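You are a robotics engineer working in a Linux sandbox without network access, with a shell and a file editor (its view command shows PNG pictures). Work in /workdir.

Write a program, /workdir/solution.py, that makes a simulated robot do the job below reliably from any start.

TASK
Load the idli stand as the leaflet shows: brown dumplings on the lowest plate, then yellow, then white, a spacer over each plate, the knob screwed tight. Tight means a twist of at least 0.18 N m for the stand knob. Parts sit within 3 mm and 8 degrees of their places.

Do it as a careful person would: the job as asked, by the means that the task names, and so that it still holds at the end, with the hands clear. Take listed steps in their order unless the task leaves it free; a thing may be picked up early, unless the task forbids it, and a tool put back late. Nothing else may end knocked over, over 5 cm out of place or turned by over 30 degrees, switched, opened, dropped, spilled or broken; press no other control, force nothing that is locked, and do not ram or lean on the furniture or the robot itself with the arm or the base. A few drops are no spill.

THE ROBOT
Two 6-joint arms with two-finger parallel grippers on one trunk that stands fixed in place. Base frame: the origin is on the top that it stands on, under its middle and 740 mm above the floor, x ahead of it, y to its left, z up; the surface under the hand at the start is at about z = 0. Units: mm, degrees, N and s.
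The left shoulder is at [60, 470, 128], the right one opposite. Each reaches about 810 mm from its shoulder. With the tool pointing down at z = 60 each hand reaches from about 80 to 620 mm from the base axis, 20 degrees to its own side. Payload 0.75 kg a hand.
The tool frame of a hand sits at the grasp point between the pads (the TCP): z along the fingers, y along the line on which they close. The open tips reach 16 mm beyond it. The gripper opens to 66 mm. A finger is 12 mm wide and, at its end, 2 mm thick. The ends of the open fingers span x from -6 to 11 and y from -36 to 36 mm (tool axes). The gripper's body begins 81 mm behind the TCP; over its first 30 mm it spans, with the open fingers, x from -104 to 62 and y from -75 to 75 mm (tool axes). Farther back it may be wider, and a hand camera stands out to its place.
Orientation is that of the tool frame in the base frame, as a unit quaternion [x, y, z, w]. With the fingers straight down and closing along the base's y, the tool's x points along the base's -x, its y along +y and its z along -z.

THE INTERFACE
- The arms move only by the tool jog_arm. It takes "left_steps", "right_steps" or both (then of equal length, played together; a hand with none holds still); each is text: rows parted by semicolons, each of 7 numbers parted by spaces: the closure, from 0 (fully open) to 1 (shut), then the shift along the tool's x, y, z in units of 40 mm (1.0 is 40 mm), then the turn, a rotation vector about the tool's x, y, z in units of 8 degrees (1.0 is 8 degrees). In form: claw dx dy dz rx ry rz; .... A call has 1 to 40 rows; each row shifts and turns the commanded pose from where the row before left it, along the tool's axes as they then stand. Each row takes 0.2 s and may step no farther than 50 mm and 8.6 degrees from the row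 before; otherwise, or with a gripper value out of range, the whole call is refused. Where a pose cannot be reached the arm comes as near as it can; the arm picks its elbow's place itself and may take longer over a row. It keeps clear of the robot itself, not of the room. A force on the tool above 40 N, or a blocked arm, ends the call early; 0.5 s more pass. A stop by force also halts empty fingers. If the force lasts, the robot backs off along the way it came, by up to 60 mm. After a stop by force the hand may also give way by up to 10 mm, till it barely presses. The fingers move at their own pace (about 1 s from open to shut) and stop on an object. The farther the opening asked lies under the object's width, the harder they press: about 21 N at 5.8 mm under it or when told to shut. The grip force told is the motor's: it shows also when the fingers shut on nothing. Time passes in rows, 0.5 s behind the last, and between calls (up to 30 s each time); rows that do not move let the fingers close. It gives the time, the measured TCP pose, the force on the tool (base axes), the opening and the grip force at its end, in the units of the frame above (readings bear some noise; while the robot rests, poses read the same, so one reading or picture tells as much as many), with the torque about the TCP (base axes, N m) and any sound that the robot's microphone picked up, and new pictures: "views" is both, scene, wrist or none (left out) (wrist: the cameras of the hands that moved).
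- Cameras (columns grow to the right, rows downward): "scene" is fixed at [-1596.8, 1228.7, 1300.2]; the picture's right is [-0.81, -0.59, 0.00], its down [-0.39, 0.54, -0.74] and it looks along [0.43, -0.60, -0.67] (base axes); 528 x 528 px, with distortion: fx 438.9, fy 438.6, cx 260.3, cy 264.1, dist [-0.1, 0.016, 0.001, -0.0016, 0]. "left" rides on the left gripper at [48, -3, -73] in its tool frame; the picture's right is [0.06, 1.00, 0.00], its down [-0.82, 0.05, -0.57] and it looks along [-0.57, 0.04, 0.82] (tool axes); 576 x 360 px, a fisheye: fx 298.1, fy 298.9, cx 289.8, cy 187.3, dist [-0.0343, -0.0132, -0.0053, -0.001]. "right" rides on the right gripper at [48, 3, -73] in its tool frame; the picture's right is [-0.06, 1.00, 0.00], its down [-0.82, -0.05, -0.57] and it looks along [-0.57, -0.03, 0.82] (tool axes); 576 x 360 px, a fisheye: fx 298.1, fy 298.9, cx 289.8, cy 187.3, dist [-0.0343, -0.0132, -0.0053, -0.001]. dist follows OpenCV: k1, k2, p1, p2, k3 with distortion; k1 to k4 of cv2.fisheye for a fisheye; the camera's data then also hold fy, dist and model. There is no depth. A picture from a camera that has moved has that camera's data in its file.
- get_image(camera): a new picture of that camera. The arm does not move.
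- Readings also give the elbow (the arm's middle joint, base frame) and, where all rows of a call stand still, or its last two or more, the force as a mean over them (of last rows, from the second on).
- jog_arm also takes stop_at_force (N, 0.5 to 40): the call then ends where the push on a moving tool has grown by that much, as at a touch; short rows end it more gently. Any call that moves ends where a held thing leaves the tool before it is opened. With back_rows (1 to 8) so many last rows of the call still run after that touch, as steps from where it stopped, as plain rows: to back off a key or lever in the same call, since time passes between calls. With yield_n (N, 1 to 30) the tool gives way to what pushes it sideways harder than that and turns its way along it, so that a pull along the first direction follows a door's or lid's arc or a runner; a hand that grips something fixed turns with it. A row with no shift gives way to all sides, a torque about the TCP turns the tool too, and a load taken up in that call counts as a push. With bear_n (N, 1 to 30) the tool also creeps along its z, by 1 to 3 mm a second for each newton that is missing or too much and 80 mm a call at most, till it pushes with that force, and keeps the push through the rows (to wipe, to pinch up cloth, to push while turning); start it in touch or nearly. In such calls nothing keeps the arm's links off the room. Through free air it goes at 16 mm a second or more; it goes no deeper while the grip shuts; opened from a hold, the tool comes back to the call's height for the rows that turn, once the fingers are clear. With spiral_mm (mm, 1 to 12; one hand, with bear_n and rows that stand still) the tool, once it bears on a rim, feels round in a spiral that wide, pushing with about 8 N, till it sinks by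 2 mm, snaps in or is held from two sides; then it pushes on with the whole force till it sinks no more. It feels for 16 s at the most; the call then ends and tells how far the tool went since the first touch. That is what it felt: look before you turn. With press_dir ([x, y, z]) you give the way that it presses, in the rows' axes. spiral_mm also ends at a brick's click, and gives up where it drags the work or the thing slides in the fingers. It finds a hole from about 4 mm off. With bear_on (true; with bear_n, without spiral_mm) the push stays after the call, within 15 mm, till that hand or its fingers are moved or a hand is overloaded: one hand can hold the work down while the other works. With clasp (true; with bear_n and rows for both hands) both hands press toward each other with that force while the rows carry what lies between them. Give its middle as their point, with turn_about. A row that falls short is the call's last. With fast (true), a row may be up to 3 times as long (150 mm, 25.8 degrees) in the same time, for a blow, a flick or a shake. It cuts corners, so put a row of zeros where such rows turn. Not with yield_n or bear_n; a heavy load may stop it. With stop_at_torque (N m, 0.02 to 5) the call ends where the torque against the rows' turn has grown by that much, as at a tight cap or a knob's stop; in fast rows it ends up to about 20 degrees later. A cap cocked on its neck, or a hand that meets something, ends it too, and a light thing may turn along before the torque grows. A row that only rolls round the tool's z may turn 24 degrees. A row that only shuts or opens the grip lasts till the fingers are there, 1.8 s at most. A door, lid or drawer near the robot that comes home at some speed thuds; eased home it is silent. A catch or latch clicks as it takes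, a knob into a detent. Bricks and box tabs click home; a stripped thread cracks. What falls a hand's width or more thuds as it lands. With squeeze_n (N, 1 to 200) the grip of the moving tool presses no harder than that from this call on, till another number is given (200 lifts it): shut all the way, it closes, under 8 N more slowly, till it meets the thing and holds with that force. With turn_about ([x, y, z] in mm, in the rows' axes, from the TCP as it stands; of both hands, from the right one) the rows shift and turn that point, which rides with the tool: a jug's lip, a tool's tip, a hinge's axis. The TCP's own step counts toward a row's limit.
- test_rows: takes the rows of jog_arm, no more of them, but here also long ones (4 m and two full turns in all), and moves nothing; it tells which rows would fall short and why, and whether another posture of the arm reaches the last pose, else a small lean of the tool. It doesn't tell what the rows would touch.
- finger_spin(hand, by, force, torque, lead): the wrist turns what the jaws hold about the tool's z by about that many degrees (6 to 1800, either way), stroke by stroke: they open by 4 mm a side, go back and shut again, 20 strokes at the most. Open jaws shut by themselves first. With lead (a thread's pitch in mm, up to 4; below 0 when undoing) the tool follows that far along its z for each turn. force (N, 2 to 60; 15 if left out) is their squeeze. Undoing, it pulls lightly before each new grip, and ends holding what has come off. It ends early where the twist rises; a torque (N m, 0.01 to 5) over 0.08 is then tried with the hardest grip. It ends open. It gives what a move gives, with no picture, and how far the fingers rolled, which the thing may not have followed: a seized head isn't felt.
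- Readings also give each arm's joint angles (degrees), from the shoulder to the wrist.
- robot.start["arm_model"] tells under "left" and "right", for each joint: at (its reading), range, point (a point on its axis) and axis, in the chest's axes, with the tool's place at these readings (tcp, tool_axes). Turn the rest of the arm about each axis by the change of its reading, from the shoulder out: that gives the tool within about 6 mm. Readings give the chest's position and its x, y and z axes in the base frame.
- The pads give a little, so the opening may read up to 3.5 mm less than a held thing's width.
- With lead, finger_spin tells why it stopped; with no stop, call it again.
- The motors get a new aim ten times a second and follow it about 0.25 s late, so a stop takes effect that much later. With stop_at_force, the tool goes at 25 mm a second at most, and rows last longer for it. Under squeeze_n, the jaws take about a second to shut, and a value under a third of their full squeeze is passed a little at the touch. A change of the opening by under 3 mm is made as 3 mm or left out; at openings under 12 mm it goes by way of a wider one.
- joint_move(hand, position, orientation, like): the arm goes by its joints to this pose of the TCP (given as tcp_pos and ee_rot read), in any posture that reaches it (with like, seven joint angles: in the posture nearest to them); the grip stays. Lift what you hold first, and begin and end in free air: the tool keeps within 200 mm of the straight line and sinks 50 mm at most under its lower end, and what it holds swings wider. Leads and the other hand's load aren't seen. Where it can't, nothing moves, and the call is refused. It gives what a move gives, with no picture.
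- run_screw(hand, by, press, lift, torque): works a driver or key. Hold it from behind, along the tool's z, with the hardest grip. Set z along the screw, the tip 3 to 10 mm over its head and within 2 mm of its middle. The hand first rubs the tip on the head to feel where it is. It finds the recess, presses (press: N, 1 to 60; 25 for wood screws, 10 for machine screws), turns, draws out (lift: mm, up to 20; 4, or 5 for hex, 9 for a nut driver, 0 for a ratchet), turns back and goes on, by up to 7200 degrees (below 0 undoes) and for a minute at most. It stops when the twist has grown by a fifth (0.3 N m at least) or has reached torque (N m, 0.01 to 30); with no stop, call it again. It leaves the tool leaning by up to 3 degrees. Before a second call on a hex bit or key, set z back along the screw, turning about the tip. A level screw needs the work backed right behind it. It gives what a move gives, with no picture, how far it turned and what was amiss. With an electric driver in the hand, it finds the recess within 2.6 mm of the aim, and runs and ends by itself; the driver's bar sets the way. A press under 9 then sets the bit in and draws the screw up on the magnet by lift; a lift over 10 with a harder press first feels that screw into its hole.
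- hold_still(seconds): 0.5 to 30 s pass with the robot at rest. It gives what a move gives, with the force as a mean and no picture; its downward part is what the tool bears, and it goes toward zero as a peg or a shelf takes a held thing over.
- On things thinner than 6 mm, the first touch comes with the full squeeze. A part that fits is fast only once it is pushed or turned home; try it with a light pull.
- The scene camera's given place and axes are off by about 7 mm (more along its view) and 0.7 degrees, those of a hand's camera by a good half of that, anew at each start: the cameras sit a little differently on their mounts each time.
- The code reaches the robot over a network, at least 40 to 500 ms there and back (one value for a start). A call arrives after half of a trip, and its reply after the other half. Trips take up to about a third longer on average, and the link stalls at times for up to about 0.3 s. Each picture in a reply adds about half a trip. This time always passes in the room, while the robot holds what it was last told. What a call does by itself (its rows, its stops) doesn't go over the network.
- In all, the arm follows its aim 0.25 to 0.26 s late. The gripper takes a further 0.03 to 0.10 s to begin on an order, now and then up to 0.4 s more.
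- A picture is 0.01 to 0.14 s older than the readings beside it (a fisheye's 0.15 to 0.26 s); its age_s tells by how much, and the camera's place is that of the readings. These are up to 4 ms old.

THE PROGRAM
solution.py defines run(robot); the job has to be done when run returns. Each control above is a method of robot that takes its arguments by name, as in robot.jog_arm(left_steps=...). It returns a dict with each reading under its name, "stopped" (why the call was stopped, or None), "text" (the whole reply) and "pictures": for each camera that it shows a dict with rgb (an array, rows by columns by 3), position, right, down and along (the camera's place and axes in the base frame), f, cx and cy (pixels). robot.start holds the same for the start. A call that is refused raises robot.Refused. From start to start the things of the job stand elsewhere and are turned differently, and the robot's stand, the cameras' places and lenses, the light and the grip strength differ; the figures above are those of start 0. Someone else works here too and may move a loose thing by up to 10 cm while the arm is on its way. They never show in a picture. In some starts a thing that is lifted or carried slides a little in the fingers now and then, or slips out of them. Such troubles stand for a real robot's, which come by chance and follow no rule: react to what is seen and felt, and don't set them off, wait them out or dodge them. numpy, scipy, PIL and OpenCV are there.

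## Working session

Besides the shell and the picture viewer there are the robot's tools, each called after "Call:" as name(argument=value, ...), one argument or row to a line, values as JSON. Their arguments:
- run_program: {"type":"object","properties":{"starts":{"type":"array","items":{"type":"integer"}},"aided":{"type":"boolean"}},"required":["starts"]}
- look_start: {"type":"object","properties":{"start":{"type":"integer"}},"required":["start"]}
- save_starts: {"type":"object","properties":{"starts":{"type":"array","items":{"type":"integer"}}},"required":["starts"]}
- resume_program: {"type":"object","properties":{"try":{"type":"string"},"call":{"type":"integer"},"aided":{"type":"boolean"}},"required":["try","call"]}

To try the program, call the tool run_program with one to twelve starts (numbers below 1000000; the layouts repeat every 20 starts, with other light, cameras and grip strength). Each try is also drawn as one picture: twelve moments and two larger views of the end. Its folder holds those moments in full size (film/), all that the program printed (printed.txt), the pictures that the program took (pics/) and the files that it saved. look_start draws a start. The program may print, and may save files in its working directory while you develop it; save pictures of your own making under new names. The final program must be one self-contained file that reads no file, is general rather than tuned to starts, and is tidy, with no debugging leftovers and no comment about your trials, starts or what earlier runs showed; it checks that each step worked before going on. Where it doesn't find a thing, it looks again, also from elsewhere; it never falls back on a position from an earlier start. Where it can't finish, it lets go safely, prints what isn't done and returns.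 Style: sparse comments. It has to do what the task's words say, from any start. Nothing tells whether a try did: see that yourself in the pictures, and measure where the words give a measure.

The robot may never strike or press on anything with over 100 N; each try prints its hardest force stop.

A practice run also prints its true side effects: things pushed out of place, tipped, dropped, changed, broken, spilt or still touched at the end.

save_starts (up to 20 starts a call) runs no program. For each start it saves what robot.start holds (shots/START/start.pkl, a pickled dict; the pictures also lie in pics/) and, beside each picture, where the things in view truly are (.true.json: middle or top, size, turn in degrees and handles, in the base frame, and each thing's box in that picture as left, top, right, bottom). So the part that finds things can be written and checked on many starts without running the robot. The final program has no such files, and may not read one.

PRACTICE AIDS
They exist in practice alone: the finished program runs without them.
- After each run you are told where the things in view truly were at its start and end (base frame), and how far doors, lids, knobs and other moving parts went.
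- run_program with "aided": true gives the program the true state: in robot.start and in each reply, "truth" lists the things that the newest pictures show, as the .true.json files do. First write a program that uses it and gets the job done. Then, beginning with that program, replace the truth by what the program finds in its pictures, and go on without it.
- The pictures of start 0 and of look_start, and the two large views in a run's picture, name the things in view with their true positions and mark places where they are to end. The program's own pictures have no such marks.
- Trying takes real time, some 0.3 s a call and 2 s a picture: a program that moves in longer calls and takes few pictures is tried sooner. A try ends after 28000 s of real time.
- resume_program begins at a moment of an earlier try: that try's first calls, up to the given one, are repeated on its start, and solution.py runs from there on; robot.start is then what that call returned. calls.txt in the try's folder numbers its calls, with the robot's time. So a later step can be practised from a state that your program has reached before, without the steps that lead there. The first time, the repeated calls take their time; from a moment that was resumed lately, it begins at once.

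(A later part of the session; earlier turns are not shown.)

Call:
run_program(
  starts=[100,101,102,105,107,108],
  aided=true,
)

```text
start 100: the program ran to its end; ended at 301 s after 198 calls; force stops 0; side effects: none; picture: runs/030_start100/film.png
truly, at the start (base frame, mm): idli stand middle [298.0, -39.0, 92.0], turned -98.0 degrees; idli plate middle [249.0, 163.0, 18.0], turned -90.0 degrees; brass spacer middle [417.0, -178.0, 15.0], turned -89.0 degrees; brown dumpling middle [210.0, -198.0, 23.0], turned -89.0 degrees; brown dumpling middle [280.0, -272.0, 23.0], turned -89.0 degrees; brown dumpling middle [350.0, -346.0, 23.0], turned -89.0 degrees; idli plate middle [249.0, 327.0, 18.0], turned -90.0 degrees; brass spacer middle [418.0, -233.0, 15.0], turned -89.0 degrees; yellow dumpling middle [279.0, -197.0, 23.0], turned -89.0 degrees; yellow dumpling middle [349.0, -271.0, 23.0], turned -89.0 degrees; yellow dumpling middle [212.0, -348.0, 23.0], turned -89.0 degrees; idli plate middle [391.0, 245.0, 18.0], turned -90.0 degrees; brass spacer middle [418.0, -288.0, 15.0], turned -89.0 degrees; white dumpling middle [348.0, -196.0, 23.0], turned -89.0 degrees; white dumpling middle [211.0, -273.0, 23.0], turned -89.0 degrees; white dumpling middle [281.0, -347.0, 23.0], turned -89.0 degrees
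truly, at the end (base frame, mm): idli stand middle [292.0, -61.0, 92.0], turned -98.0 degrees; idli plate middle [249.0, 163.0, 18.0], turned -90.0 degrees; brass spacer middle [417.0, -178.0, 15.0], turned -89.0 degrees; brown dumpling middle [210.0, -198.0, 23.0], turned -89.0 degrees; brown dumpling middle [280.0, -272.0, 23.0], turned -89.0 degrees; brown dumpling middle [350.0, -346.0, 23.0], turned -89.0 degrees; idli plate middle [249.0, 327.0, 18.0], turned -90.0 degrees; brass spacer middle [418.0, -233.0, 15.0], turned -89.0 degrees; yellow dumpling middle [279.0, -197.0, 23.0], turned -89.0 degrees; yellow dumpling middle [349.0, -271.0, 23.0], turned -89.0 degrees; yellow dumpling middle [212.0, -348.0, 23.0], turned -89.0 degrees; idli plate middle [391.0, 245.0, 18.0], turned -90.0 degrees; brass spacer middle [418.0, -288.0, 15.0], turned -89.0 degrees; white dumpling middle [348.0, -196.0, 23.0], turned -89.0 degrees; white dumpling middle [211.0, -273.0, 23.0], turned -89.0 degrees; white dumpling middle [281.0, -347.0, 23.0], turned -89.0 degrees
e is now the measured one
Setback: the right hand was stopped: stopped in row 9 (right hand): the arm was blocked (upper arm on something outside); the commanded pose is now the measured one
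Setback: the right hand was stopped: stopped in row 9 (right hand): the arm was blocked (upper arm on something outside); the commanded pose is now the measured one
Setback: the right hand was stopped: stopped in row 9 (right hand): the arm was blocked (upper arm on something outside); the commanded pose is now the measured one
Setback: the right hand was stopped: stopped in row 9 (right hand): the arm was blocked (upper arm on something outside); the commanded pose is now the measured one
Setback: the right hand was stopped: stopped in row 9 (right hand): the arm was blocked (upper arm on something outside); the commanded pose is now the measured one
Setback: the right hand was stopped: stopped in row 9 (right hand): the arm was blocked (upper arm on something outside); the commanded pose is now the measured one
Setback: the right hand was stopped: stopped in row 9 (right hand): the arm was blocked (upper arm on something outside); the commanded pose is now the measured one
Setback: the right hand was stopped: stopped in row 9 (right hand): the arm was blocked (upper arm on something outside); the commanded pose is now the measured one
Setback: the right hand was stopped: stopped in row 9 (right hand): the arm was blocked (upper arm on something outside); the commanded pose is now the measured one
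Setback: the right hand was stopped: stopped in row 9 (right hand): the arm was blocked (upper arm on something outside); the commanded pose is now the measured one
Setback: the right hand was stopped: stopped in row 9 (right hand): the arm was blocked (upper arm on something outside); the commanded pose is now the measured one
Setback: the right hand was stopped: stopped in row 9 (right hand): the arm was blocked (upper arm on something outside); the commanded pose is now the measured one
Setback: the right hand was stopped: stopped in row 9 (right hand): the arm was blocked (upper arm on something outside); the commanded pose is now the measured one
Setback: the right hand was stopped: stopped in row 9 (right hand): the arm was blocked (upper arm on something outside); the commanded pose is now the measured one
Not done: plate, brown, brown, brown, spacer, plate, yellow, yellow, yellow, spacer, plate, white, white, white, spacer, knob, tightening the knob, the last check.

start 101: the program ran to its end; ended at 826 s after 547 calls; force stops 0; side effects: none; picture: runs/030_start101/film.png
truly, at the start (base frame, mm): idli stand middle [352.0, -76.0, 92.0], turned -105.0 degrees; idli plate middle [299.0, 113.0, 18.0], turned -90.0 degrees; brass spacer middle [475.0, -233.0, 15.0], turned -90.0 degrees; brown dumpling middle [268.0, -250.0, 23.0], turned -90.0 degrees; brown dumpling middle [337.0, -325.0, 23.0], turned -90.0 degrees; brown dumpling middle [406.0, -400.0, 23.0], turned -90.0 degrees; idli plate middle [299.0, 277.0, 18.0], turned -90.0 degrees; brass spacer middle [475.0, -288.0, 15.0], turned -90.0 degrees; yellow dumpling middle [337.0, -250.0, 23.0], turned -90.0 degrees; yellow dumpling middle [406.0, -325.0, 23.0],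 turned -90.0 degrees; yellow dumpling middle [268.0, -400.0, 23.0], turned -90.0 degrees; idli plate middle [441.0, 195.0, 18.0], turned -90.0 degrees; brass spacer middle [475.0, -343.0, 15.0], turned -90.0 degrees; white dumpling middle [406.0, -250.0, 23.0], turned -90.0 degrees; white dumpling middle [268.0, -325.0, 23.0], turned -90.0 degrees; white dumpling middle [337.0, -400.0, 23.0], turned -90.0 degrees
truly, at the end (base frame, mm): idli stand middle [344.0, -98.0, 92.0], turned -102.0 degrees; idli plate middle [344.0, -99.0, 34.0], turned 31.0 degrees; idli plate middle [344.0, -99.0, 134.0], turned 32.0 degrees; yellow dumpling middle [320.0, -66.0, 92.0], turned -145.0 degrees; idli plate middle [344.0, -99.0, 84.0], turned -146.0 degrees; brass spacer middle [475.0, -343.0, 15.0], turned -90.0 degrees; white dumpling middle [364.0, -62.0, 142.0], turned -102.0 degrees; white dumpling middle [364.0, -134.0, 142.0], turned -20.0 degrees; white dumpling middle [301.0, -101.0, 142.0], turned -85.0 degrees; stand knob middle [475.0, -408.0, 16.0], turned -90.0 degrees; blue tray middle [370.0, -325.0, 7.0], turned -90.0 degrees; green tray middle [370.0, 195.0, 7.0], turned -90.0 degrees; yellow tray middle [205.0, 690.0, 18.0], turned -90.0 degrees
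ile "solution.py", line 523, in round_things
    use = view.sample(grid)[1] & (rays[..., 2] < -0.55) & (np.abs(grid[..., 0] - 340) < 240) & (np.abs(grid[..., 1]) < 560)
          ~~~~~~~~~~~^^^^^^
  File "solution.py", line 322, in sample
    return self.pick(self.project(points))
           ~~~~~~~~~^^^^^^^^^^^^^^^^^^^^^^
  File "solution.py", line 316, in pick
    values = cv2.remap(image, flat, None, cv2.INTER_LINEAR, borderMode=cv2.BORDER_REPLICATE)
cv2.error: OpenCV(4.12.0) /io/opencv/modules/imgproc/src/imgwarp.cpp:1703: error: (-215:Assertion failed) !_map1.empty() in function 'remap'

start 102: the program ran to its end; ended at 361 s after 215 calls; force stops 0; side effects: none; picture: runs/030_start102/film.png
truly, at the start (base frame, mm): idli stand middle [354.0, 32.0, 92.0], turned -103.0 degrees; idli plate middle [299.0, 213.0, 18.0], turned -90.0 degrees; brown dumpling middle [268.0, -150.0, 23.0], turned -90.0 degrees; brown dumpling middle [337.0, -225.0, 23.0], turned -90.0 degrees; brown dumpling middle [406.0, -300.0, 23.0], turned -90.0 degrees; idli plate middle [299.0, 377.0, 18.0], turned -90.0 degrees; brass spacer middle [475.0, -188.0, 15.0], turned -90.0 degrees; yellow dumpling middle [337.0, -150.0, 23.0], turned -90.0 degrees; yellow dumpling middle [406.0, -225.0, 23.0], turned -90.0 degrees; yellow dumpling middle [268.0, -300.0, 23.0], turned -90.0 degrees; idli plate middle [441.0, 295.0, 18.0], turned -90.0 degrees; brass spacer middle [475.0, -243.0, 15.0], turned -90.0 degrees; white dumpling middle [406.0, -150.0, 23.0], turned -90.0 degrees; white dumpling middle [268.0, -225.0, 23.0], turned -90.0 degrees; white dumpling middle [337.0, -300.0, 23.0], turned -90.0 degrees; stand knob middle [475.0, -308.0, 16.0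], turned -90.0 degrees
truly, at the end (base frame, mm): idli stand middle [290.0, -25.0, 92.0], turned -104.0 degrees; idli plate middle [299.0, 213.0, 18.0], turned -90.0 degrees; brass spacer middle [475.0, -133.0, 15.0], turned -90.0 degrees; brown dumpling middle [268.0, -150.0, 23.0], turned -90.0 degrees; brown dumpling middle [337.0, -225.0, 23.0], turned -90.0 degrees; brown dumpling middle [406.0, -300.0, 23.0], turned -90.0 degrees; idli plate middle [299.0, 377.0, 18.0], turned -90.0 degrees; brass spacer middle [475.0, -188.0, 15.0], turned -90.0 degrees; yellow dumpling middle [337.0, -150.0, 23.0], turned -90.0 degrees; yellow dumpling middle [406.0, -225.0, 23.0], turned -90.0 degrees; yellow dumpling middle [268.0, -300.0, 23.0], turned -90.0 degrees; idli plate middle [441.0, 295.0, 18.0], turned -90.0 degrees; brass spacer middle [475.0, -243.0, 15.0], turned -90.0 degrees; white dumpling middle [406.0, -150.0, 23.0], turned -90.0 degrees; white dumpling middle [268.0, -225.0, 23.0], turned -90.0 degrees; white dumpling middle [337.0, -300.0, 23.0], turned -90.0 degrees
e is now the measured one
Setback: the right hand was stopped: stopped in row 9 (right hand): the arm was blocked (upper arm on something outside); the commanded pose is now the measured one
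Setback: the right hand was stopped: stopped in row 9 (right hand): the arm was blocked (upper arm on something outside); the commanded pose is now the measured one
Setback: the right hand was stopped: stopped in row 9 (right hand): the arm was blocked (upper arm on something outside); the commanded pose is now the measured one
Setback: the right hand was stopped: stopped in row 9 (right hand): the arm was blocked (upper arm on something outside); the commanded pose is now the measured one
Setback: the right hand was stopped: stopped in row 9 (right hand): the arm was blocked (upper arm on something outside); the commanded pose is now the measured one
Setback: the right hand was stopped: stopped in row 9 (right hand): the arm was blocked (upper arm on something outside); the commanded pose is now the measured one
Setback: the right hand was stopped: stopped in row 9 (right hand): the arm was blocked (upper arm on something outside); the commanded pose is now the measured one
Setback: the right hand was stopped: stopped in row 9 (right hand): the arm was blocked (upper arm on something outside); the commanded pose is now the measured one
Setback: the right hand was stopped: stopped in row 9 (right hand): the arm was blocked (upper arm on something outside); the commanded pose is now the measured one
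Setback: the right hand was stopped: stopped in row 9 (right hand): the arm was blocked (upper arm on something outside); the commanded pose is now the measured one
Setback: the right hand was stopped: stopped in row 9 (right hand): the arm was blocked (upper arm on something outside); the commanded pose is now the measured one
Setback: the right hand was stopped: stopped in row 9 (right hand): the arm was blocked (upper arm on something outside); the commanded pose is now the measured one
Setback: the right hand was stopped: stopped in row 9 (right hand): the arm was blocked (upper arm on something outside); the commanded pose is now the measured one
Setback: the right hand was stopped: stopped in row 9 (right hand): the arm was blocked (upper arm on something outside); the commanded pose is now the measured one
Not done: plate, brown, brown, brown, spacer, plate, yellow, yellow, yellow, spacer, plate, white, white, white, spacer, knob, tightening the knob, the last check.

start 105: the program ran to its end; ended at 332 s after 197 calls; force stops 0; side effects: none; picture: runs/030_start105/film.png
truly, at the start (base frame, mm): idli stand middle [327.0, -14.0, 92.0], turned -101.0 degrees; idli plate middle [299.0, 213.0, 18.0], turned -90.0 degrees; brown dumpling middle [260.0, -167.0, 23.0], turned -88.0 degrees; brown dumpling middle [331.0, -239.0, 23.0], turned -88.0 degrees; brown dumpling middle [403.0, -311.0, 23.0], turned -88.0 degrees; idli plate middle [299.0, 377.0, 18.0], turned -90.0 degrees; brass spacer middle [468.0, -196.0, 15.0], turned -88.0 degrees; yellow dumpling middle [328.0, -164.0, 23.0], turned -88.0 degrees; yellow dumpling middle [400.0, -236.0, 23.0], turned -88.0 degrees; yellow dumpling middle [266.0, -317.0, 23.0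], turned -88.0 degrees; idli plate middle [441.0, 295.0, 18.0], turned -90.0 degrees; brass spacer middle [470.0, -251.0, 15.0], turned -88.0 degrees; white dumpling middle [397.0, -161.0, 23.0], turned -88.0 degrees; white dumpling middle [263.0, -242.0, 23.0], turned -88.0 degrees; white dumpling middle [335.0, -314.0, 23.0], turned -88.0 degrees; stand knob middle [473.0, -316.0, 16.0], turned -88.0 degrees
truly, at the end (base frame, mm): idli stand middle [293.0, -40.0, 92.0], turned -101.0 degrees; idli plate middle [299.0, 213.0, 18.0], turned -90.0 degrees; brass spacer middle [466.0, -141.0, 15.0], turned -88.0 degrees; brown dumpling middle [260.0, -167.0, 23.0], turned -88.0 degrees; brown dumpling middle [331.0, -239.0, 23.0], turned -88.0 degrees; brown dumpling middle [403.0, -311.0, 23.0], turned -88.0 degrees; idli plate middle [299.0, 377.0, 18.0], turned -90.0 degrees; brass spacer middle [468.0, -196.0, 15.0], turned -88.0 degrees; yellow dumpling middle [328.0, -164.0, 23.0], turned -88.0 degrees; yellow dumpling middle [400.0, -236.0, 23.0], turned -88.0 degrees; yellow dumpling middle [266.0, -317.0, 23.0], turned -88.0 degrees; idli plate middle [441.0, 295.0, 18.0], turned -90.0 degrees; brass spacer middle [470.0, -251.0, 15.0], turned -88.0 degrees; white dumpling middle [397.0, -161.0, 23.0], turned -88.0 degrees; white dumpling middle [263.0, -242.0, 23.0], turned -88.0 degrees; white dumpling middle [335.0, -314.0, 23.0], turned -88.0 degrees
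e is now the measured one
Setback: the right hand was stopped: stopped in row 9 (right hand): the arm was blocked (upper arm on something outside); the commanded pose is now the measured one
Setback: the right hand was stopped: stopped in row 9 (right hand): the arm was blocked (upper arm on something outside); the commanded pose is now the measured one
Setback: the right hand was stopped: stopped in row 9 (right hand): the arm was blocked (upper arm on something outside); the commanded pose is now the measured one
Setback: the right hand was stopped: stopped in row 9 (right hand): the arm was blocked (upper arm on something outside); the commanded pose is now the measured one
Setback: the right hand was stopped: stopped in row 9 (right hand): the arm was blocked (upper arm on something outside); the commanded pose is now the measured one
Setback: the right hand was stopped: stopped in row 9 (right hand): the arm was blocked (upper arm on something outside); the commanded pose is now the measured one
Setback: the right hand was stopped: stopped in row 9 (right hand): the arm was blocked (upper arm on something outside); the commanded pose is now the measured one
Setback: the right hand was stopped: stopped in row 9 (right hand): the arm was blocked (upper arm on something outside); the commanded pose is now the measured one
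Setback: the right hand was stopped: stopped in row 9 (right hand): the arm was blocked (upper arm on something outside); the commanded pose is now the measured one
Setback: the right hand was stopped: stopped in row 9 (right hand): the arm was blocked (upper arm on something outside); the commanded pose is now the measured one
Setback: the right hand was stopped: stopped in row 9 (right hand): the arm was blocked (upper arm on something outside); the commanded pose is now the measured one
Setback: the right hand was stopped: stopped in row 9 (right hand): the arm was blocked (upper arm on something outside); the commanded pose is now the measured one
Setback: the right hand was stopped: stopped in row 9 (right hand): the arm was blocked (upper arm on something outside); the commanded pose is now the measured one
Setback: the right hand was stopped: stopped in row 9 (right hand): the arm was blocked (upper arm on something outside); the commanded pose is now the measured one
Not done: plate, brown, brown, brown, spacer, plate, yellow, yellow, yellow, spacer, plate, white, white, white, spacer, knob, tightening the knob, the last check.

start 107: the program ran to its end; ended at 749 s after 504 calls; force stops 0; side effects: none; picture: runs/030_start107/film.png
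truly, at the start (base frame, mm): idli stand middle [308.0, -72.0, 92.0], turned -87.0 degrees; idli plate middle [249.0, 113.0, 18.0], turned -90.0 degrees; brown dumpling middle [216.0, -249.0, 23.0], turned -90.0 degrees; brown dumpling middle [285.0, -324.0, 23.0], turned -90.0 degrees; brown dumpling middle [355.0, -398.0, 23.0], turned -90.0 degrees; idli plate middle [249.0, 277.0, 18.0], turned -90.0 degrees; brass spacer middle [423.0, -286.0, 15.0], turned -90.0 degrees; yellow dumpling middle [285.0, -249.0, 23.0], turned -90.0 degrees; yellow dumpling middle [354.0, -323.0, 23.0], turned -90.0 degrees; yellow dumpling middle [217.0, -399.0, 23.0], turned -90.0 degrees; idli plate middle [391.0, 195.0, 18.0], turned -90.0 degrees; brass spacer middle [423.0, -341.0, 15.0], turned -90.0 degrees; white dumpling middle [216.0, -324.0, 23.0], turned -90.0 degrees; white dumpling middle [286.0, -399.0, 23.0], turned -90.0 degrees; stand knob middle [424.0, -406.0, 16.0], turned -90.0 degrees; blue tray middle [318.0, -324.0, 7.0], turned -90.0 degrees
truly, at the end (base frame, mm): idli stand middle [310.0, -75.0, 92.0], turned -86.0 degrees; idli plate middle [310.0, -75.0, 34.0], turned -90.0 degrees; idli plate middle [310.0, -75.0, 134.0], turned 30.0 degrees; yellow dumpling middle [289.0, -40.0, 92.0], turned -156.0 degrees; idli plate middle [310.0, -75.0, 84.0], turned -149.0 degrees; brass spacer middle [423.0, -341.0, 15.0], turned -90.0 degrees; white dumpling middle [329.0, -39.0, 142.0], turned -75.0 degrees; white dumpling middle [331.0, -110.0, 142.0], turned -34.0 degrees; white dumpling middle [267.0, -76.0, 142.0], turned -85.0 degrees; stand knob middle [424.0, -406.0, 16.0], turned -90.0 degrees; blue tray middle [318.0, -324.0, 7.0], turned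 -90.0 degrees; green tray middle [320.0, 195.0, 7.0], turned -90.0 degrees; leaflet middle [571.0, -85.0, 133.0], turned -90.0 degrees; yellow tray middle [155.0, 690.0, 18.0], turned -90.0 degrees
ile "solution.py", line 523, in round_things
    use = view.sample(grid)[1] & (rays[..., 2] < -0.55) & (np.abs(grid[..., 0] - 340) < 240) & (np.abs(grid[..., 1]) < 560)
          ~~~~~~~~~~~^^^^^^
  File "solution.py", line 322, in sample
    return self.pick(self.project(points))
           ~~~~~~~~~^^^^^^^^^^^^^^^^^^^^^^
  File "solution.py", line 316, in pick
    values = cv2.remap(image, flat, None, cv2.INTER_LINEAR, borderMode=cv2.BORDER_REPLICATE)
cv2.error: OpenCV(4.12.0) /io/opencv/modules/imgproc/src/imgwarp.cpp:1703: error: (-215:Assertion failed) !_map1.empty() in function 'remap'

start 108: the program ran to its end; ended at 864 s after 548 calls; force stops 0; side effects: none; picture: runs/030_start108/film.png
truly, at the start (base frame, mm): idli stand middle [327.0, -74.0, 92.0], turned -88.0 degrees; idli plate middle [249.0, 113.0, 18.0], turned -90.0 degrees; brass spacer middle [425.0, -233.0, 15.0], turned -90.0 degrees; brown dumpling middle [218.0, -250.0, 23.0], turned -90.0 degrees; brown dumpling middle [287.0, -325.0, 23.0], turned -90.0 degrees; brown dumpling middle [356.0, -400.0, 23.0], turned -90.0 degrees; idli plate middle [249.0, 277.0, 18.0], turned -90.0 degrees; brass spacer middle [425.0, -288.0, 15.0], turned -90.0 degrees; yellow dumpling middle [287.0, -250.0, 23.0], turned -90.0 degrees; yellow dumpling middle [356.0, -325.0, 23.0], turned -90.0 degrees; yellow dumpling middle [218.0, -400.0, 23.0], turned -90.0 degrees; idli plate middle [391.0, 195.0, 18.0], turned -90.0 degrees; white dumpling middle [356.0, -250.0, 23.0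], turned -90.0 degrees; white dumpling middle [218.0, -325.0, 23.0], turned -90.0 degrees; white dumpling middle [287.0, -400.0, 23.0], turned -90.0 degrees; stand knob middle [425.0, -408.0, 16.0], turned -90.0 degrees
truly, at the end (base frame, mm): idli stand middle [331.0, -75.0, 92.0], turned -89.0 degrees; idli plate middle [331.0, -75.0, 34.0], turned 28.0 degrees; idli plate middle [330.0, -75.0, 134.0], turned 26.0 degrees; yellow dumpling middle [312.0, -38.0, 92.0], turned -159.0 degrees; idli plate middle [331.0, -75.0, 84.0], turned -152.0 degrees; brass spacer middle [425.0, -343.0, 15.0], turned -90.0 degrees; white dumpling middle [354.0, -41.0, 142.0], turned -76.0 degrees; white dumpling middle [348.0, -112.0, 142.0], turned -30.0 degrees; white dumpling middle [290.0, -71.0, 142.0], turned -91.0 degrees; stand knob middle [425.0, -408.0, 16.0], turned -90.0 degrees; blue tray middle [320.0, -325.0, 7.0], turned -90.0 degrees; green tray middle [320.0, 195.0, 7.0], turned -90.0 degrees; leaflet middle [571.0, -85.0, 133.0], turned -90.0 degrees; yellow tray middle [155.0, 690.0, 18.0], turned -90.0 degrees
ile "solution.py", line 523, in round_things
    use = view.sample(grid)[1] & (rays[..., 2] < -0.55) & (np.abs(grid[..., 0] - 340) < 240) & (np.abs(grid[..., 1]) < 560)
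          ~~~~~~~~~~~^^^^^^
  File "solution.py", line 322, in sample
    return self.pick(self.project(points))
           ~~~~~~~~~^^^^^^^^^^^^^^^^^^^^^^
  File "solution.py", line 316, in pick
    values = cv2.remap(image, flat, None, cv2.INTER_LINEAR, borderMode=cv2.BORDER_REPLICATE)
cv2.error: OpenCV(4.12.0) /io/opencv/modules/imgproc/src/imgwarp.cpp:1703: error: (-215:Assertion failed) !_map1.empty() in function 'remap'
```

```bash
cd /workdir; ls; ls src dev; wc -l src/*.py
```

```text
__pycache__
dev
pics
runs
shots
solution.py
src
src_ctx4
start0
tmp
dev:
base.py
cal1.pkl
cal1.py
cal2.pkl
cal2.py
cal3.py
cals007.pkl
e1.py
e2.py
e3.py
e4.py
e5.py
e6.py
e_.py
ed.py
fr1.py
holes.py
kin.py
lib.py
mk.sh
mont.py
rec.py
res.sh
show.sh
t1.py
t10.py
t11.py
t12.py
t13.py
t14.py
t15.py
t16.py
t17.py
t18.py
t19.py
t2.py
t20.py
t21.py
t22.py
t23.py
t24.py
t25.py
t26.py
t27.py
t28.py
t29.py
t3.py
t30.py
t31.py
t32.py
t33.py
t34.py
t35.py
t36.py
t4.py
t5.py
t6.pkl
t6.py
t7.py
t8.py
t9.py
x1.py
x2.py
x3.py
x4.py
x5.py
x6.py
xr.py

src:
a_head.py
b_arm.py
c_view.py
d_find.py
e_cal.py
f_plan.py
g_hold.py
h_scene.py
i_hand.py
j_job.py
  105 src/a_head.py
  133 src/b_arm.py
  127 src/c_view.py
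  345 src/d_find.py
  104 src/e_cal.py
  104 src/f_plan.py
  101 src/g_hold.py
  333 src/h_scene.py
  180 src/i_hand.py
  388 src/j_job.py
 1920 total
```

```bash
cd /workdir; cat src/a_head.py src/b_arm.py src/c_view.py
```

```text
"""Load the idli stand: three plates, each with three dumplings and a spacer, then the knob."""
from collections import namedtuple
from contextlib import suppress
from functools import cached_property

import cv2
import numpy as np
from scipy import ndimage
from scipy.optimize import least_squares
from scipy.spatial import cKDTree
from scipy.spatial.transform import Rotation

UP = np.array([0.0, 0.0, 1.0])
norm = np.linalg.norm


class Trouble(Exception):
    """A step could not be done."""


# ---------------------------------------------------------------- kinematics

SHOULDER = {"left": np.array([60.0, 470.0, 128.0]), "right": np.array([60.0, -470.0, 128.0])}
UPPER, FORE, HAND = 305.94, 300.0, 199.8
Q_LOW = np.radians([-74, -68, 17, -160, 16, -168])
Q_HIGH = np.radians([74, 76, 145, 160, 117, 168])
LEVER = np.array([500.0, 500.0, 400.0, 200.0, 200.0, 90.0])


def turn(axis, angle):
    angle = np.asarray(angle, float)
    i, j = (axis + 1) % 3, (axis + 2) % 3
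    R = np.zeros(angle.shape + (3, 3))
    R[..., axis, axis] = 1
    R[..., i, i] = R[..., j, j] = np.cos(angle)
    R[..., j, i] = np.sin(angle)
    R[..., i, j] = -np.sin(angle)
    return R


def rotvec(v):
    return Rotation.from_rotvec(v).as_matrix()


def facing(heading, pitch):
    """Tool axes with level jaws; a positive pitch points the fingers toward the heading."""
    return turn(2, np.radians(heading)) @ turn(1, np.radians(180.0 - pitch))


def level(heading):
    return np.array([np.cos(np.radians(heading)), np.sin(np.radians(heading)), 0.0])


def bearing(v):
    return np.degrees(np.arctan2(v[1], v[0]))


def wrap(angle, period=360.0):
    return (angle + period / 2) % period - period / 2


def forward(side, q):
    """TCP, tool axes, elbow and wrist for one set of joint angles or for many."""
    q = np.asarray(q)
    R = turn(2, q[..., 0]) @ turn(1, q[..., 1])
    elbow = SHOULDER[side] + UPPER * R[..., 2]
    R = R @ turn(1, q[..., 2])
    wrist = elbow + FORE * R[..., 2]
    R = R @ turn(2, q[..., 3]) @ turn(1, q[..., 4]) @ turn(2, q[..., 5])
    return wrist + HAND * R[..., 2], R, elbow, wrist


def inverse(side, p, R):
    w = np.asarray(p) - HAND * R[..., 2] - SHOULDER[side]
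    out = np.hypot(w[..., 0], w[..., 1])
    bend = np.arccos(np.clip((out**2 + w[..., 2]**2 - UPPER**2 - FORE**2) / (2 * UPPER * FORE), -1, 1))
    lean = np.arctan2(out, w[..., 2]) - np.arctan2(FORE * np.sin(bend), UPPER + FORE * np.cos(bend))
    swing = np.arctan2(w[..., 1], w[..., 0])
    M = np.swapaxes(turn(2, swing) @ turn(1, lean + bend), -1, -2) @ R
    return np.stack([swing, lean, bend, np.arctan2(M[..., 1, 2], M[..., 0, 2]),
                     np.arccos(np.clip(M[..., 2, 2], -1, 1)), np.arctan2(M[..., 2, 1], -M[..., 2, 0])], -1)


# An arm's errors: a small turn before each joint, shift of its base, link lengths and sag under its weight;
# then the shift and turn of its camera on the mount, the picture's centre and the focal length (per cent).
DOUBT = np.array([0.5, 0.5, 0.7, 0.25, 0.35, 0.05, 0.25, 0.35, 0.25, 0.15, 0.05, 2.5, 0.15, 2.0, 0.05, 0.15, 0.05, 2.5,
                  3.5, 3.5, 2.0, 1.0, 1.0, 0.4, 0.4, 3.5, 3.5, 3.5, 0.35, 0.35, 0.2, 1.2, 1.2, 0.15])


def true_pose(side, q, errors):
    """Where the tool truly is when the joints read q."""
    q = np.array(q, float)
    q[..., 1] += np.radians(errors[23]) * np.sin(q[..., 1])
    q[..., 2] += np.radians(errors[24]) * (np.sin(q[..., 1] + q[..., 2]) - 0.8)
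    skews = rotvec(np.radians(errors[:18]).reshape(6, 3))
    p, R = SHOULDER[side] + errors[18:21], np.eye(3)
    for k, (axis, length) in enumerate(zip((2, 1, 1, 2, 1, 2), (0, UPPER + errors[21], FORE + errors[22], 0, 0, HAND))):
        R = R @ skews[k] @ turn(axis, q[..., k])
        p = p + length * R[..., 2]
    return p, R


def joint_room(q):
    """Degrees left to the nearest joint limit."""
    return np.degrees(np.minimum(q - Q_LOW, Q_HIGH - q).min(-1))


# ---------------------------------------------------------------- arms

FULL_OPEN = 66.1
RAISE = np.array([0, 0, 1.0, 0, 0])
FRICTION = np.radians([0.24, 0.48, 0.36, 0.03, 0.02, 0.16])


class Arm:
    """One arm. A stance is the tool's true x, y, z, heading and pitch, with the jaws level."""

    def __init__(self, robot, side):
        self.robot, self.side = robot, side
        self.errors = np.zeros(len(DOUBT))
        self.closure, self.hold, self.barred = 0.0, None, []
        self.note(robot.start)
        self.restart()

    def note(self, reply):
        self.reply = reply
        self.read_p = np.array(reply[self.side + "_tcp_pos"], float)
        self.read_R = Rotation.from_quat(reply[self.side + "_ee_rot"]).as_matrix()
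        self.q = inverse(self.side, self.read_p, self.read_R)
        self.width = float(reply[self.side + "_gripper_width"])

    def restart(self):
        self.command, self.goal, self.way = self.q, self.q, np.zeros(6)

    def pose(self, q=None):
        return true_pose(self.side, self.q if q is None else q, self.errors)

    def joints(self, stances):
        """The joint readings at which the tool truly has these stances."""
        stances = np.asarray(stances, float)
        q = ideal = inverse(self.side, stances[..., :3], facing(stances[..., 3], stances[..., 4]))
        for _ in range(4):
            q = q + wrap(ideal - inverse(self.side, *self.pose(q)), 2 * np.pi)
        return q

    def stance(self):
        p, R = self.pose(self.goal)
        swing = np.degrees(self.goal[0])
        heading = swing + wrap(bearing(R[:, 1]) - 90 - swing)
        return np.r_[p, heading, np.degrees(np.arctan2(R[:, 2] @ level(heading), -R[2, 2]))]

    def line(self, start, end):
        return self.joints(np.linspace(start, end, int(norm((end - start) * [1, 1, 1, 2.5, 2.5]) / 9) + 2))

    def steps(self, commands):
        p, R = forward(self.side, commands)[:2]
        back = np.swapaxes(R[:-1], 1, 2)
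        shifts = np.einsum("nij,nj->ni", back, np.diff(p, axis=0))
        return np.c_[shifts / 40, Rotation.from_matrix(back @ R[1:]).as_rotvec(degrees=True) / 8]

    def send(self, commands, **options):
        """Play joint commands as rows of tool steps."""
        commands = np.vstack([self.command, commands])
        steps = self.steps(commands)
        pieces = (np.maximum(norm(steps[:, :3], axis=1) / 1.2, norm(steps[:, 3:], axis=1) / 1.03) + 1).astype(int)
        commands = np.vstack([np.linspace(a, b, n + 1)[1:] for a, b, n in zip(commands, commands[1:], pieces)])
        for first in range(0, len(commands), 40):
            part = np.vstack([self.command, commands[first:first + 40]])
            rows = "; ".join(" ".join("%.5f" % v for v in (self.closure, *step)) for step in self.steps(part))
            self.note(self.robot.jog_arm(**{self.side + "_steps": rows}, **options))
            self.command = part[-1]
            short = any(key.startswith(self.side + " hand out of reach") for key in self.reply)
            if self.reply["stopped"] or short:
                reason = self.reply["stopped"] or "out of reach"
                dbg('HALT', reason, [self.reply[k] for k in self.reply if 'reach' in k])
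                if short:
                    self.barred.append(self.q)
                self.note(self.robot.hold_still(seconds=0.5))
                self.restart()
                raise Trouble("the %s hand was stopped: %s" % (self.side, reason))

    def follow(self, path, speed):
        """Run along joint waypoints, easing in and out and leading each joint by its friction."""
        path = np.vstack([self.goal, path])
        steps = self.steps(path)
        length = np.r_[0, np.cumsum(np.maximum(40 * norm(steps[:, :3], axis=1), 40 * norm(steps[:, 3:], axis=1)) + 1e-6)]
        count = int(np.ceil(length[-1] / (0.2 * speed))) + 2
        pace = np.minimum(np.minimum(np.arange(1, count + 1) / 2, np.arange(count, 0, -1) / 2.5), 1)
        at = np.cumsum(pace) / pace.sum() * length[-1]
        points = np.stack([np.interp(at, length, path[:, j]) for j in range(6)], 1)
        ways = np.clip(np.diff(np.vstack([path[0], points]), axis=0) * LEVER / 0.05, -1, 1)
        self.goal, self.way = path[-1], ways[-1]
        self.send(points + FRICTION * ways)

    def go(self, stance, speed=100.0, free=True):
        path = self.line(self.stance(), np.array(stance, float))[1:]
        if np.abs(np.diff(np.vstack([self.goal, path]), axis=0)).max() > 0.6 or path[-1, 2] < 0.15:
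            raise Trouble("the %s arm can't make a straight move" % self.side)
        self.follow(path, speed)
        if free:
            self.learn(np.abs(self.way) > 0.9, 0.5)

    def learn(self, moved, gain):
        """The commanded pose and the load aren't told: infer their offset from where the joints came to rest."""
        lag = self.q - self.command
        self.command = self.command + gain * np.where(moved, lag + FRICTION * self.way, lag - np.clip(lag, -FRICTION, FRICTION))

    def miss(self):
        return self.pose()[0] - self.pose(self.goal)[0]

    def settle(self, tolerance, slack=1.0):
        """Work the joints through their friction till the tool is at the goal; its height may be off by the slack."""
        stance = self.stance()
        for k in range(11):
            self.goal = self.joints(stance + np.clip(self.pose()[0][2] - stance[2], -slack, slack) * RAISE)
            if norm(self.miss()) < tolerance * (1 + 0.1 * k) and norm(self.pose()[1] - self.pose(self.goal)[1]) < 0.022:
                dbg('settled', k)
                return
            error = self.goal - self.q
            active = np.abs(error) * LEVER > 0.5 * tolerance
            self.way = np.where(active, np.sign(error), 0)
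            self.send((self.goal + FRICTION * self.way)[None])
            self.learn(active, 0.4)

    def roll(self, angle):
        """Turn the wrist alone; gives the twist about the vertical that it then feels."""
        step = np.radians([0, 0, 0, 0, 0, angle])
        self.goal = self.goal + step
        self.send(self.command + np.linspace(0 * step, step, int(abs(angle) / 8.2) + 2)[1:])
        return self.reply[self.side + "_moment"][2]

    def grip(self, opening, squeeze=200):
        self.closure = float(np.clip(1 - opening / FULL_OPEN, 0, 1))
        self.send(self.command[None], squeeze_n=squeeze)

    def look(self):
        self.note(self.robot.hold_still(seconds=0.5))
        return View(self, self.robot.get_image(camera=self.side)["pictures"][self.side])

# ---------------------------------------------------------------- pictures

def slab(*corners):
    return np.array([(x, y, z) for x, ys, z in corners for y in ys], float)


FINGERTIP = slab((7.8, (0.4, 1.6), 16), (-2.5, (0.4, 1.6), 16), (12.1, (2.9, 12.5), -6), (-10, (2.6, 9.4), -6))
FINGER = [slab((7.8, (0.4, 1.6), 16), (-2.5, (0.4, 1.6), 16), (16.4, (5.4, 23.4), -28), (-27, (7.6, 27), -56)),
          slab((16.4, (5.4, 23.4), -28), (26.1, (7, 30), -45.6), (21.2, (7, 36), -58.7), (-27, (7.6, 27), -56), (-6, (4, 40), -75))]


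class View:
    """A hand camera's picture, with the geometry to go between pixels and the base frame."""

    def __init__(self, arm, picture):
        self.arm, self.q, self.width = arm, arm.q, arm.width
        self.given_focal = np.array([picture["f"], picture["fy"]], float)
        self.middle = np.array([picture["cx"], picture["cy"]], float)
        self.dist = np.array(picture["dist"], float)
        axes = Rotation.from_matrix(np.stack([picture["right"], picture["down"], picture["along"]], 1)).as_matrix()
        self.mount_p = arm.read_R.T @ (np.array(picture["position"], float) - arm.read_p)
        self.mount_R = arm.read_R.T @ axes
        r, g, b = cv2.split(np.log(np.asarray(picture["rgb"], np.float32)[..., :3] + 16))
        self.image = cv2.merge([(r + g + b) / 3, r - g, b - g])
        self.update()

    def update(self):
        errors = self.arm.errors
        self.tool_p, self.tool_R = self.arm.pose(self.q)
        self.p = self.tool_p + self.tool_R @ (self.mount_p + errors[25:28])
        self.R = self.tool_R @ rotvec(np.radians(errors[28:31])) @ self.mount_R
        self.centre, self.focal = self.middle + errors[31:33], self.given_focal * (1 + errors[33] / 100)
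        self.__dict__.pop("clear", None)

    def bend(self, angle):
        a = angle * angle
        return 1 + a * (self.dist[0] + a * (self.dist[1] + a * (self.dist[2] + a * self.dist[3])))

    def lens(self, local):
        r = np.hypot(local[..., 0], local[..., 1]) + 1e-9
        angle = np.minimum(np.arctan2(r, local[..., 2]), 1.5)
        return local[..., :2] * (angle * self.bend(angle) / r)[..., None]

    def project(self, points):
        return self.centre + self.focal * self.lens((np.asarray(points, float) - self.p) @ self.R)

    def rays(self, pixels):
        xy = (np.asarray(pixels, float) - self.centre) / self.focal
        r = angle = norm(xy, axis=-1) + 1e-9
        for _ in range(8):
            angle = r / self.bend(angle)
        return np.concatenate([xy * (np.sin(angle) / r)[..., None], np.cos(angle)[..., None]], -1) @ self.R.T

    def on_level(self, pixels, z):
        rays = self.rays(pixels)
        return self.p + rays * ((z - self.p[2]) / np.minimum(rays[..., 2:], -0.02))

    def both_fingers(self, pieces):
        return [(piece + [0, self.width / 2, 0]) * [1, sign, 1] for piece in pieces for sign in (1, -1)]

    @cached_property
    def clear(self):
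        """Where the picture is free of the fingers."""
        clear = np.zeros(self.image.shape[:2], np.uint8)
        cv2.circle(clear, tuple(int(v) for v in self.middle), 286, 1, -1)
        for piece in self.both_fingers(FINGER):
            points = outline(self, Thing("finger", self.tool_p, self.tool_R), [piece], 240)[0]
            cv2.fillPoly(clear, [np.int32(self.project(points).round())], 0)
        return cv2.erode(clear, np.ones((7, 7), np.uint8), borderValue=0).astype(np.float32)

    def pick(self, pixels, image=None):
        """The picture's values at these pixels, and whether each is in free view."""
        flat = np.clip(pixels, -9, 999).astype(np.float32).reshape(-1, 2)
        count = len(flat)
        flat = np.pad(flat, ((0, -count % 256), (0, 0))).reshape(-1, 256, 2)
        image = self.image if image is None else image
        values = cv2.remap(image, flat, None, cv2.INTER_LINEAR, borderMode=cv2.BORDER_REPLICATE)
        seen = cv2.remap(self.clear, flat, None, cv2.INTER_LINEAR) > 0.99
        shape = pixels.shape[:-1]
        return values.reshape(flat.size // 2, -1)[:count].reshape(shape + (-1,)), seen.ravel()[:count].reshape(shape)

    def sample(self, points):
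        return self.pick(self.project(points))

    def sees(self, points):
        return self.sample(np.atleast_2d(points))[1]

    def edges(self, blur):
        """The colour gradient's structure tensor: xx - yy, 2 xy and xx + yy."""
        smooth = cv2.GaussianBlur(self.image, (0, 0), blur) * np.float32([1.0, 1.6, 0.8])
        dx, dy = cv2.Sobel(smooth, -1, 1, 0) * (blur / 8), cv2.Sobel(smooth, -1, 0, 1) * (blur / 8)
        xx, xy, yy = (dx * dx).sum(2), (dx * dy).sum(2), (dy * dy).sum(2)
        return cv2.merge([xx - yy, 2 * xy, xx + yy])

    @cached_property
    def fine_edges(self):
        return self.edges(0.9)

    @cached_property
    def edge_ways(self):
        tensor = cv2.GaussianBlur(self.edges(1.2), (0, 0), 1.2)
        return tensor[..., :2] / (tensor[..., 2:] + 0.03**2)

    @cached_property
    def line_ways(self):
        smooth = cv2.GaussianBlur(self.image[..., 0], (0, 0), 1.1)
        xx, yy, xy = (cv2.Sobel(smooth, -1, i, j) / 4 for i, j in ((2, 0), (0, 2), (1, 1)))
        tensor = cv2.GaussianBlur(cv2.merge([(xx - yy) * (xx + yy), 2 * xy * (xx + yy), xx * xx + yy * yy + 2 * xy * xy]), (0, 0), 1.5)
        return tensor[..., :2] / (tensor[..., 2:] + 0.004**2)

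    @cached_property
    def spots(self):
        """Pixels and strengths of small dark blobs."""
        layers = []
        for blur in (1.0, 1.5, 2.2, 3.3, 5.0):
            smooth = cv2.GaussianBlur(self.image[..., 0], (0, 0), blur)
            xx, yy, xy = (cv2.Sobel(smooth, -1, i, j) / 4 for i, j in ((2, 0), (0, 2), (1, 1)))
            layers.append(((xx + yy) / 2 - np.hypot((xx - yy) / 2, xy)) * blur**2)
        layers = np.array(layers)
        best = layers.max(0)
        v, u = np.nonzero((best == cv2.dilate(best, np.ones((5, 5)))) & (best > 0.04) & (self.clear > 0))
        k = layers[:, v, u].argmax(0)
        top = best[v, u]
        shift = [np.clip((a - b) / (2 * (a + b - 2 * top) - 1e-9), -1, 1)
                 for a, b in ((layers[k, v, u - 1], layers[k, v, u + 1]), (layers[k, v - 1, u], layers[k, v + 1, u]))]
        return np.c_[u + shift[0], v + shift[1]], top
```

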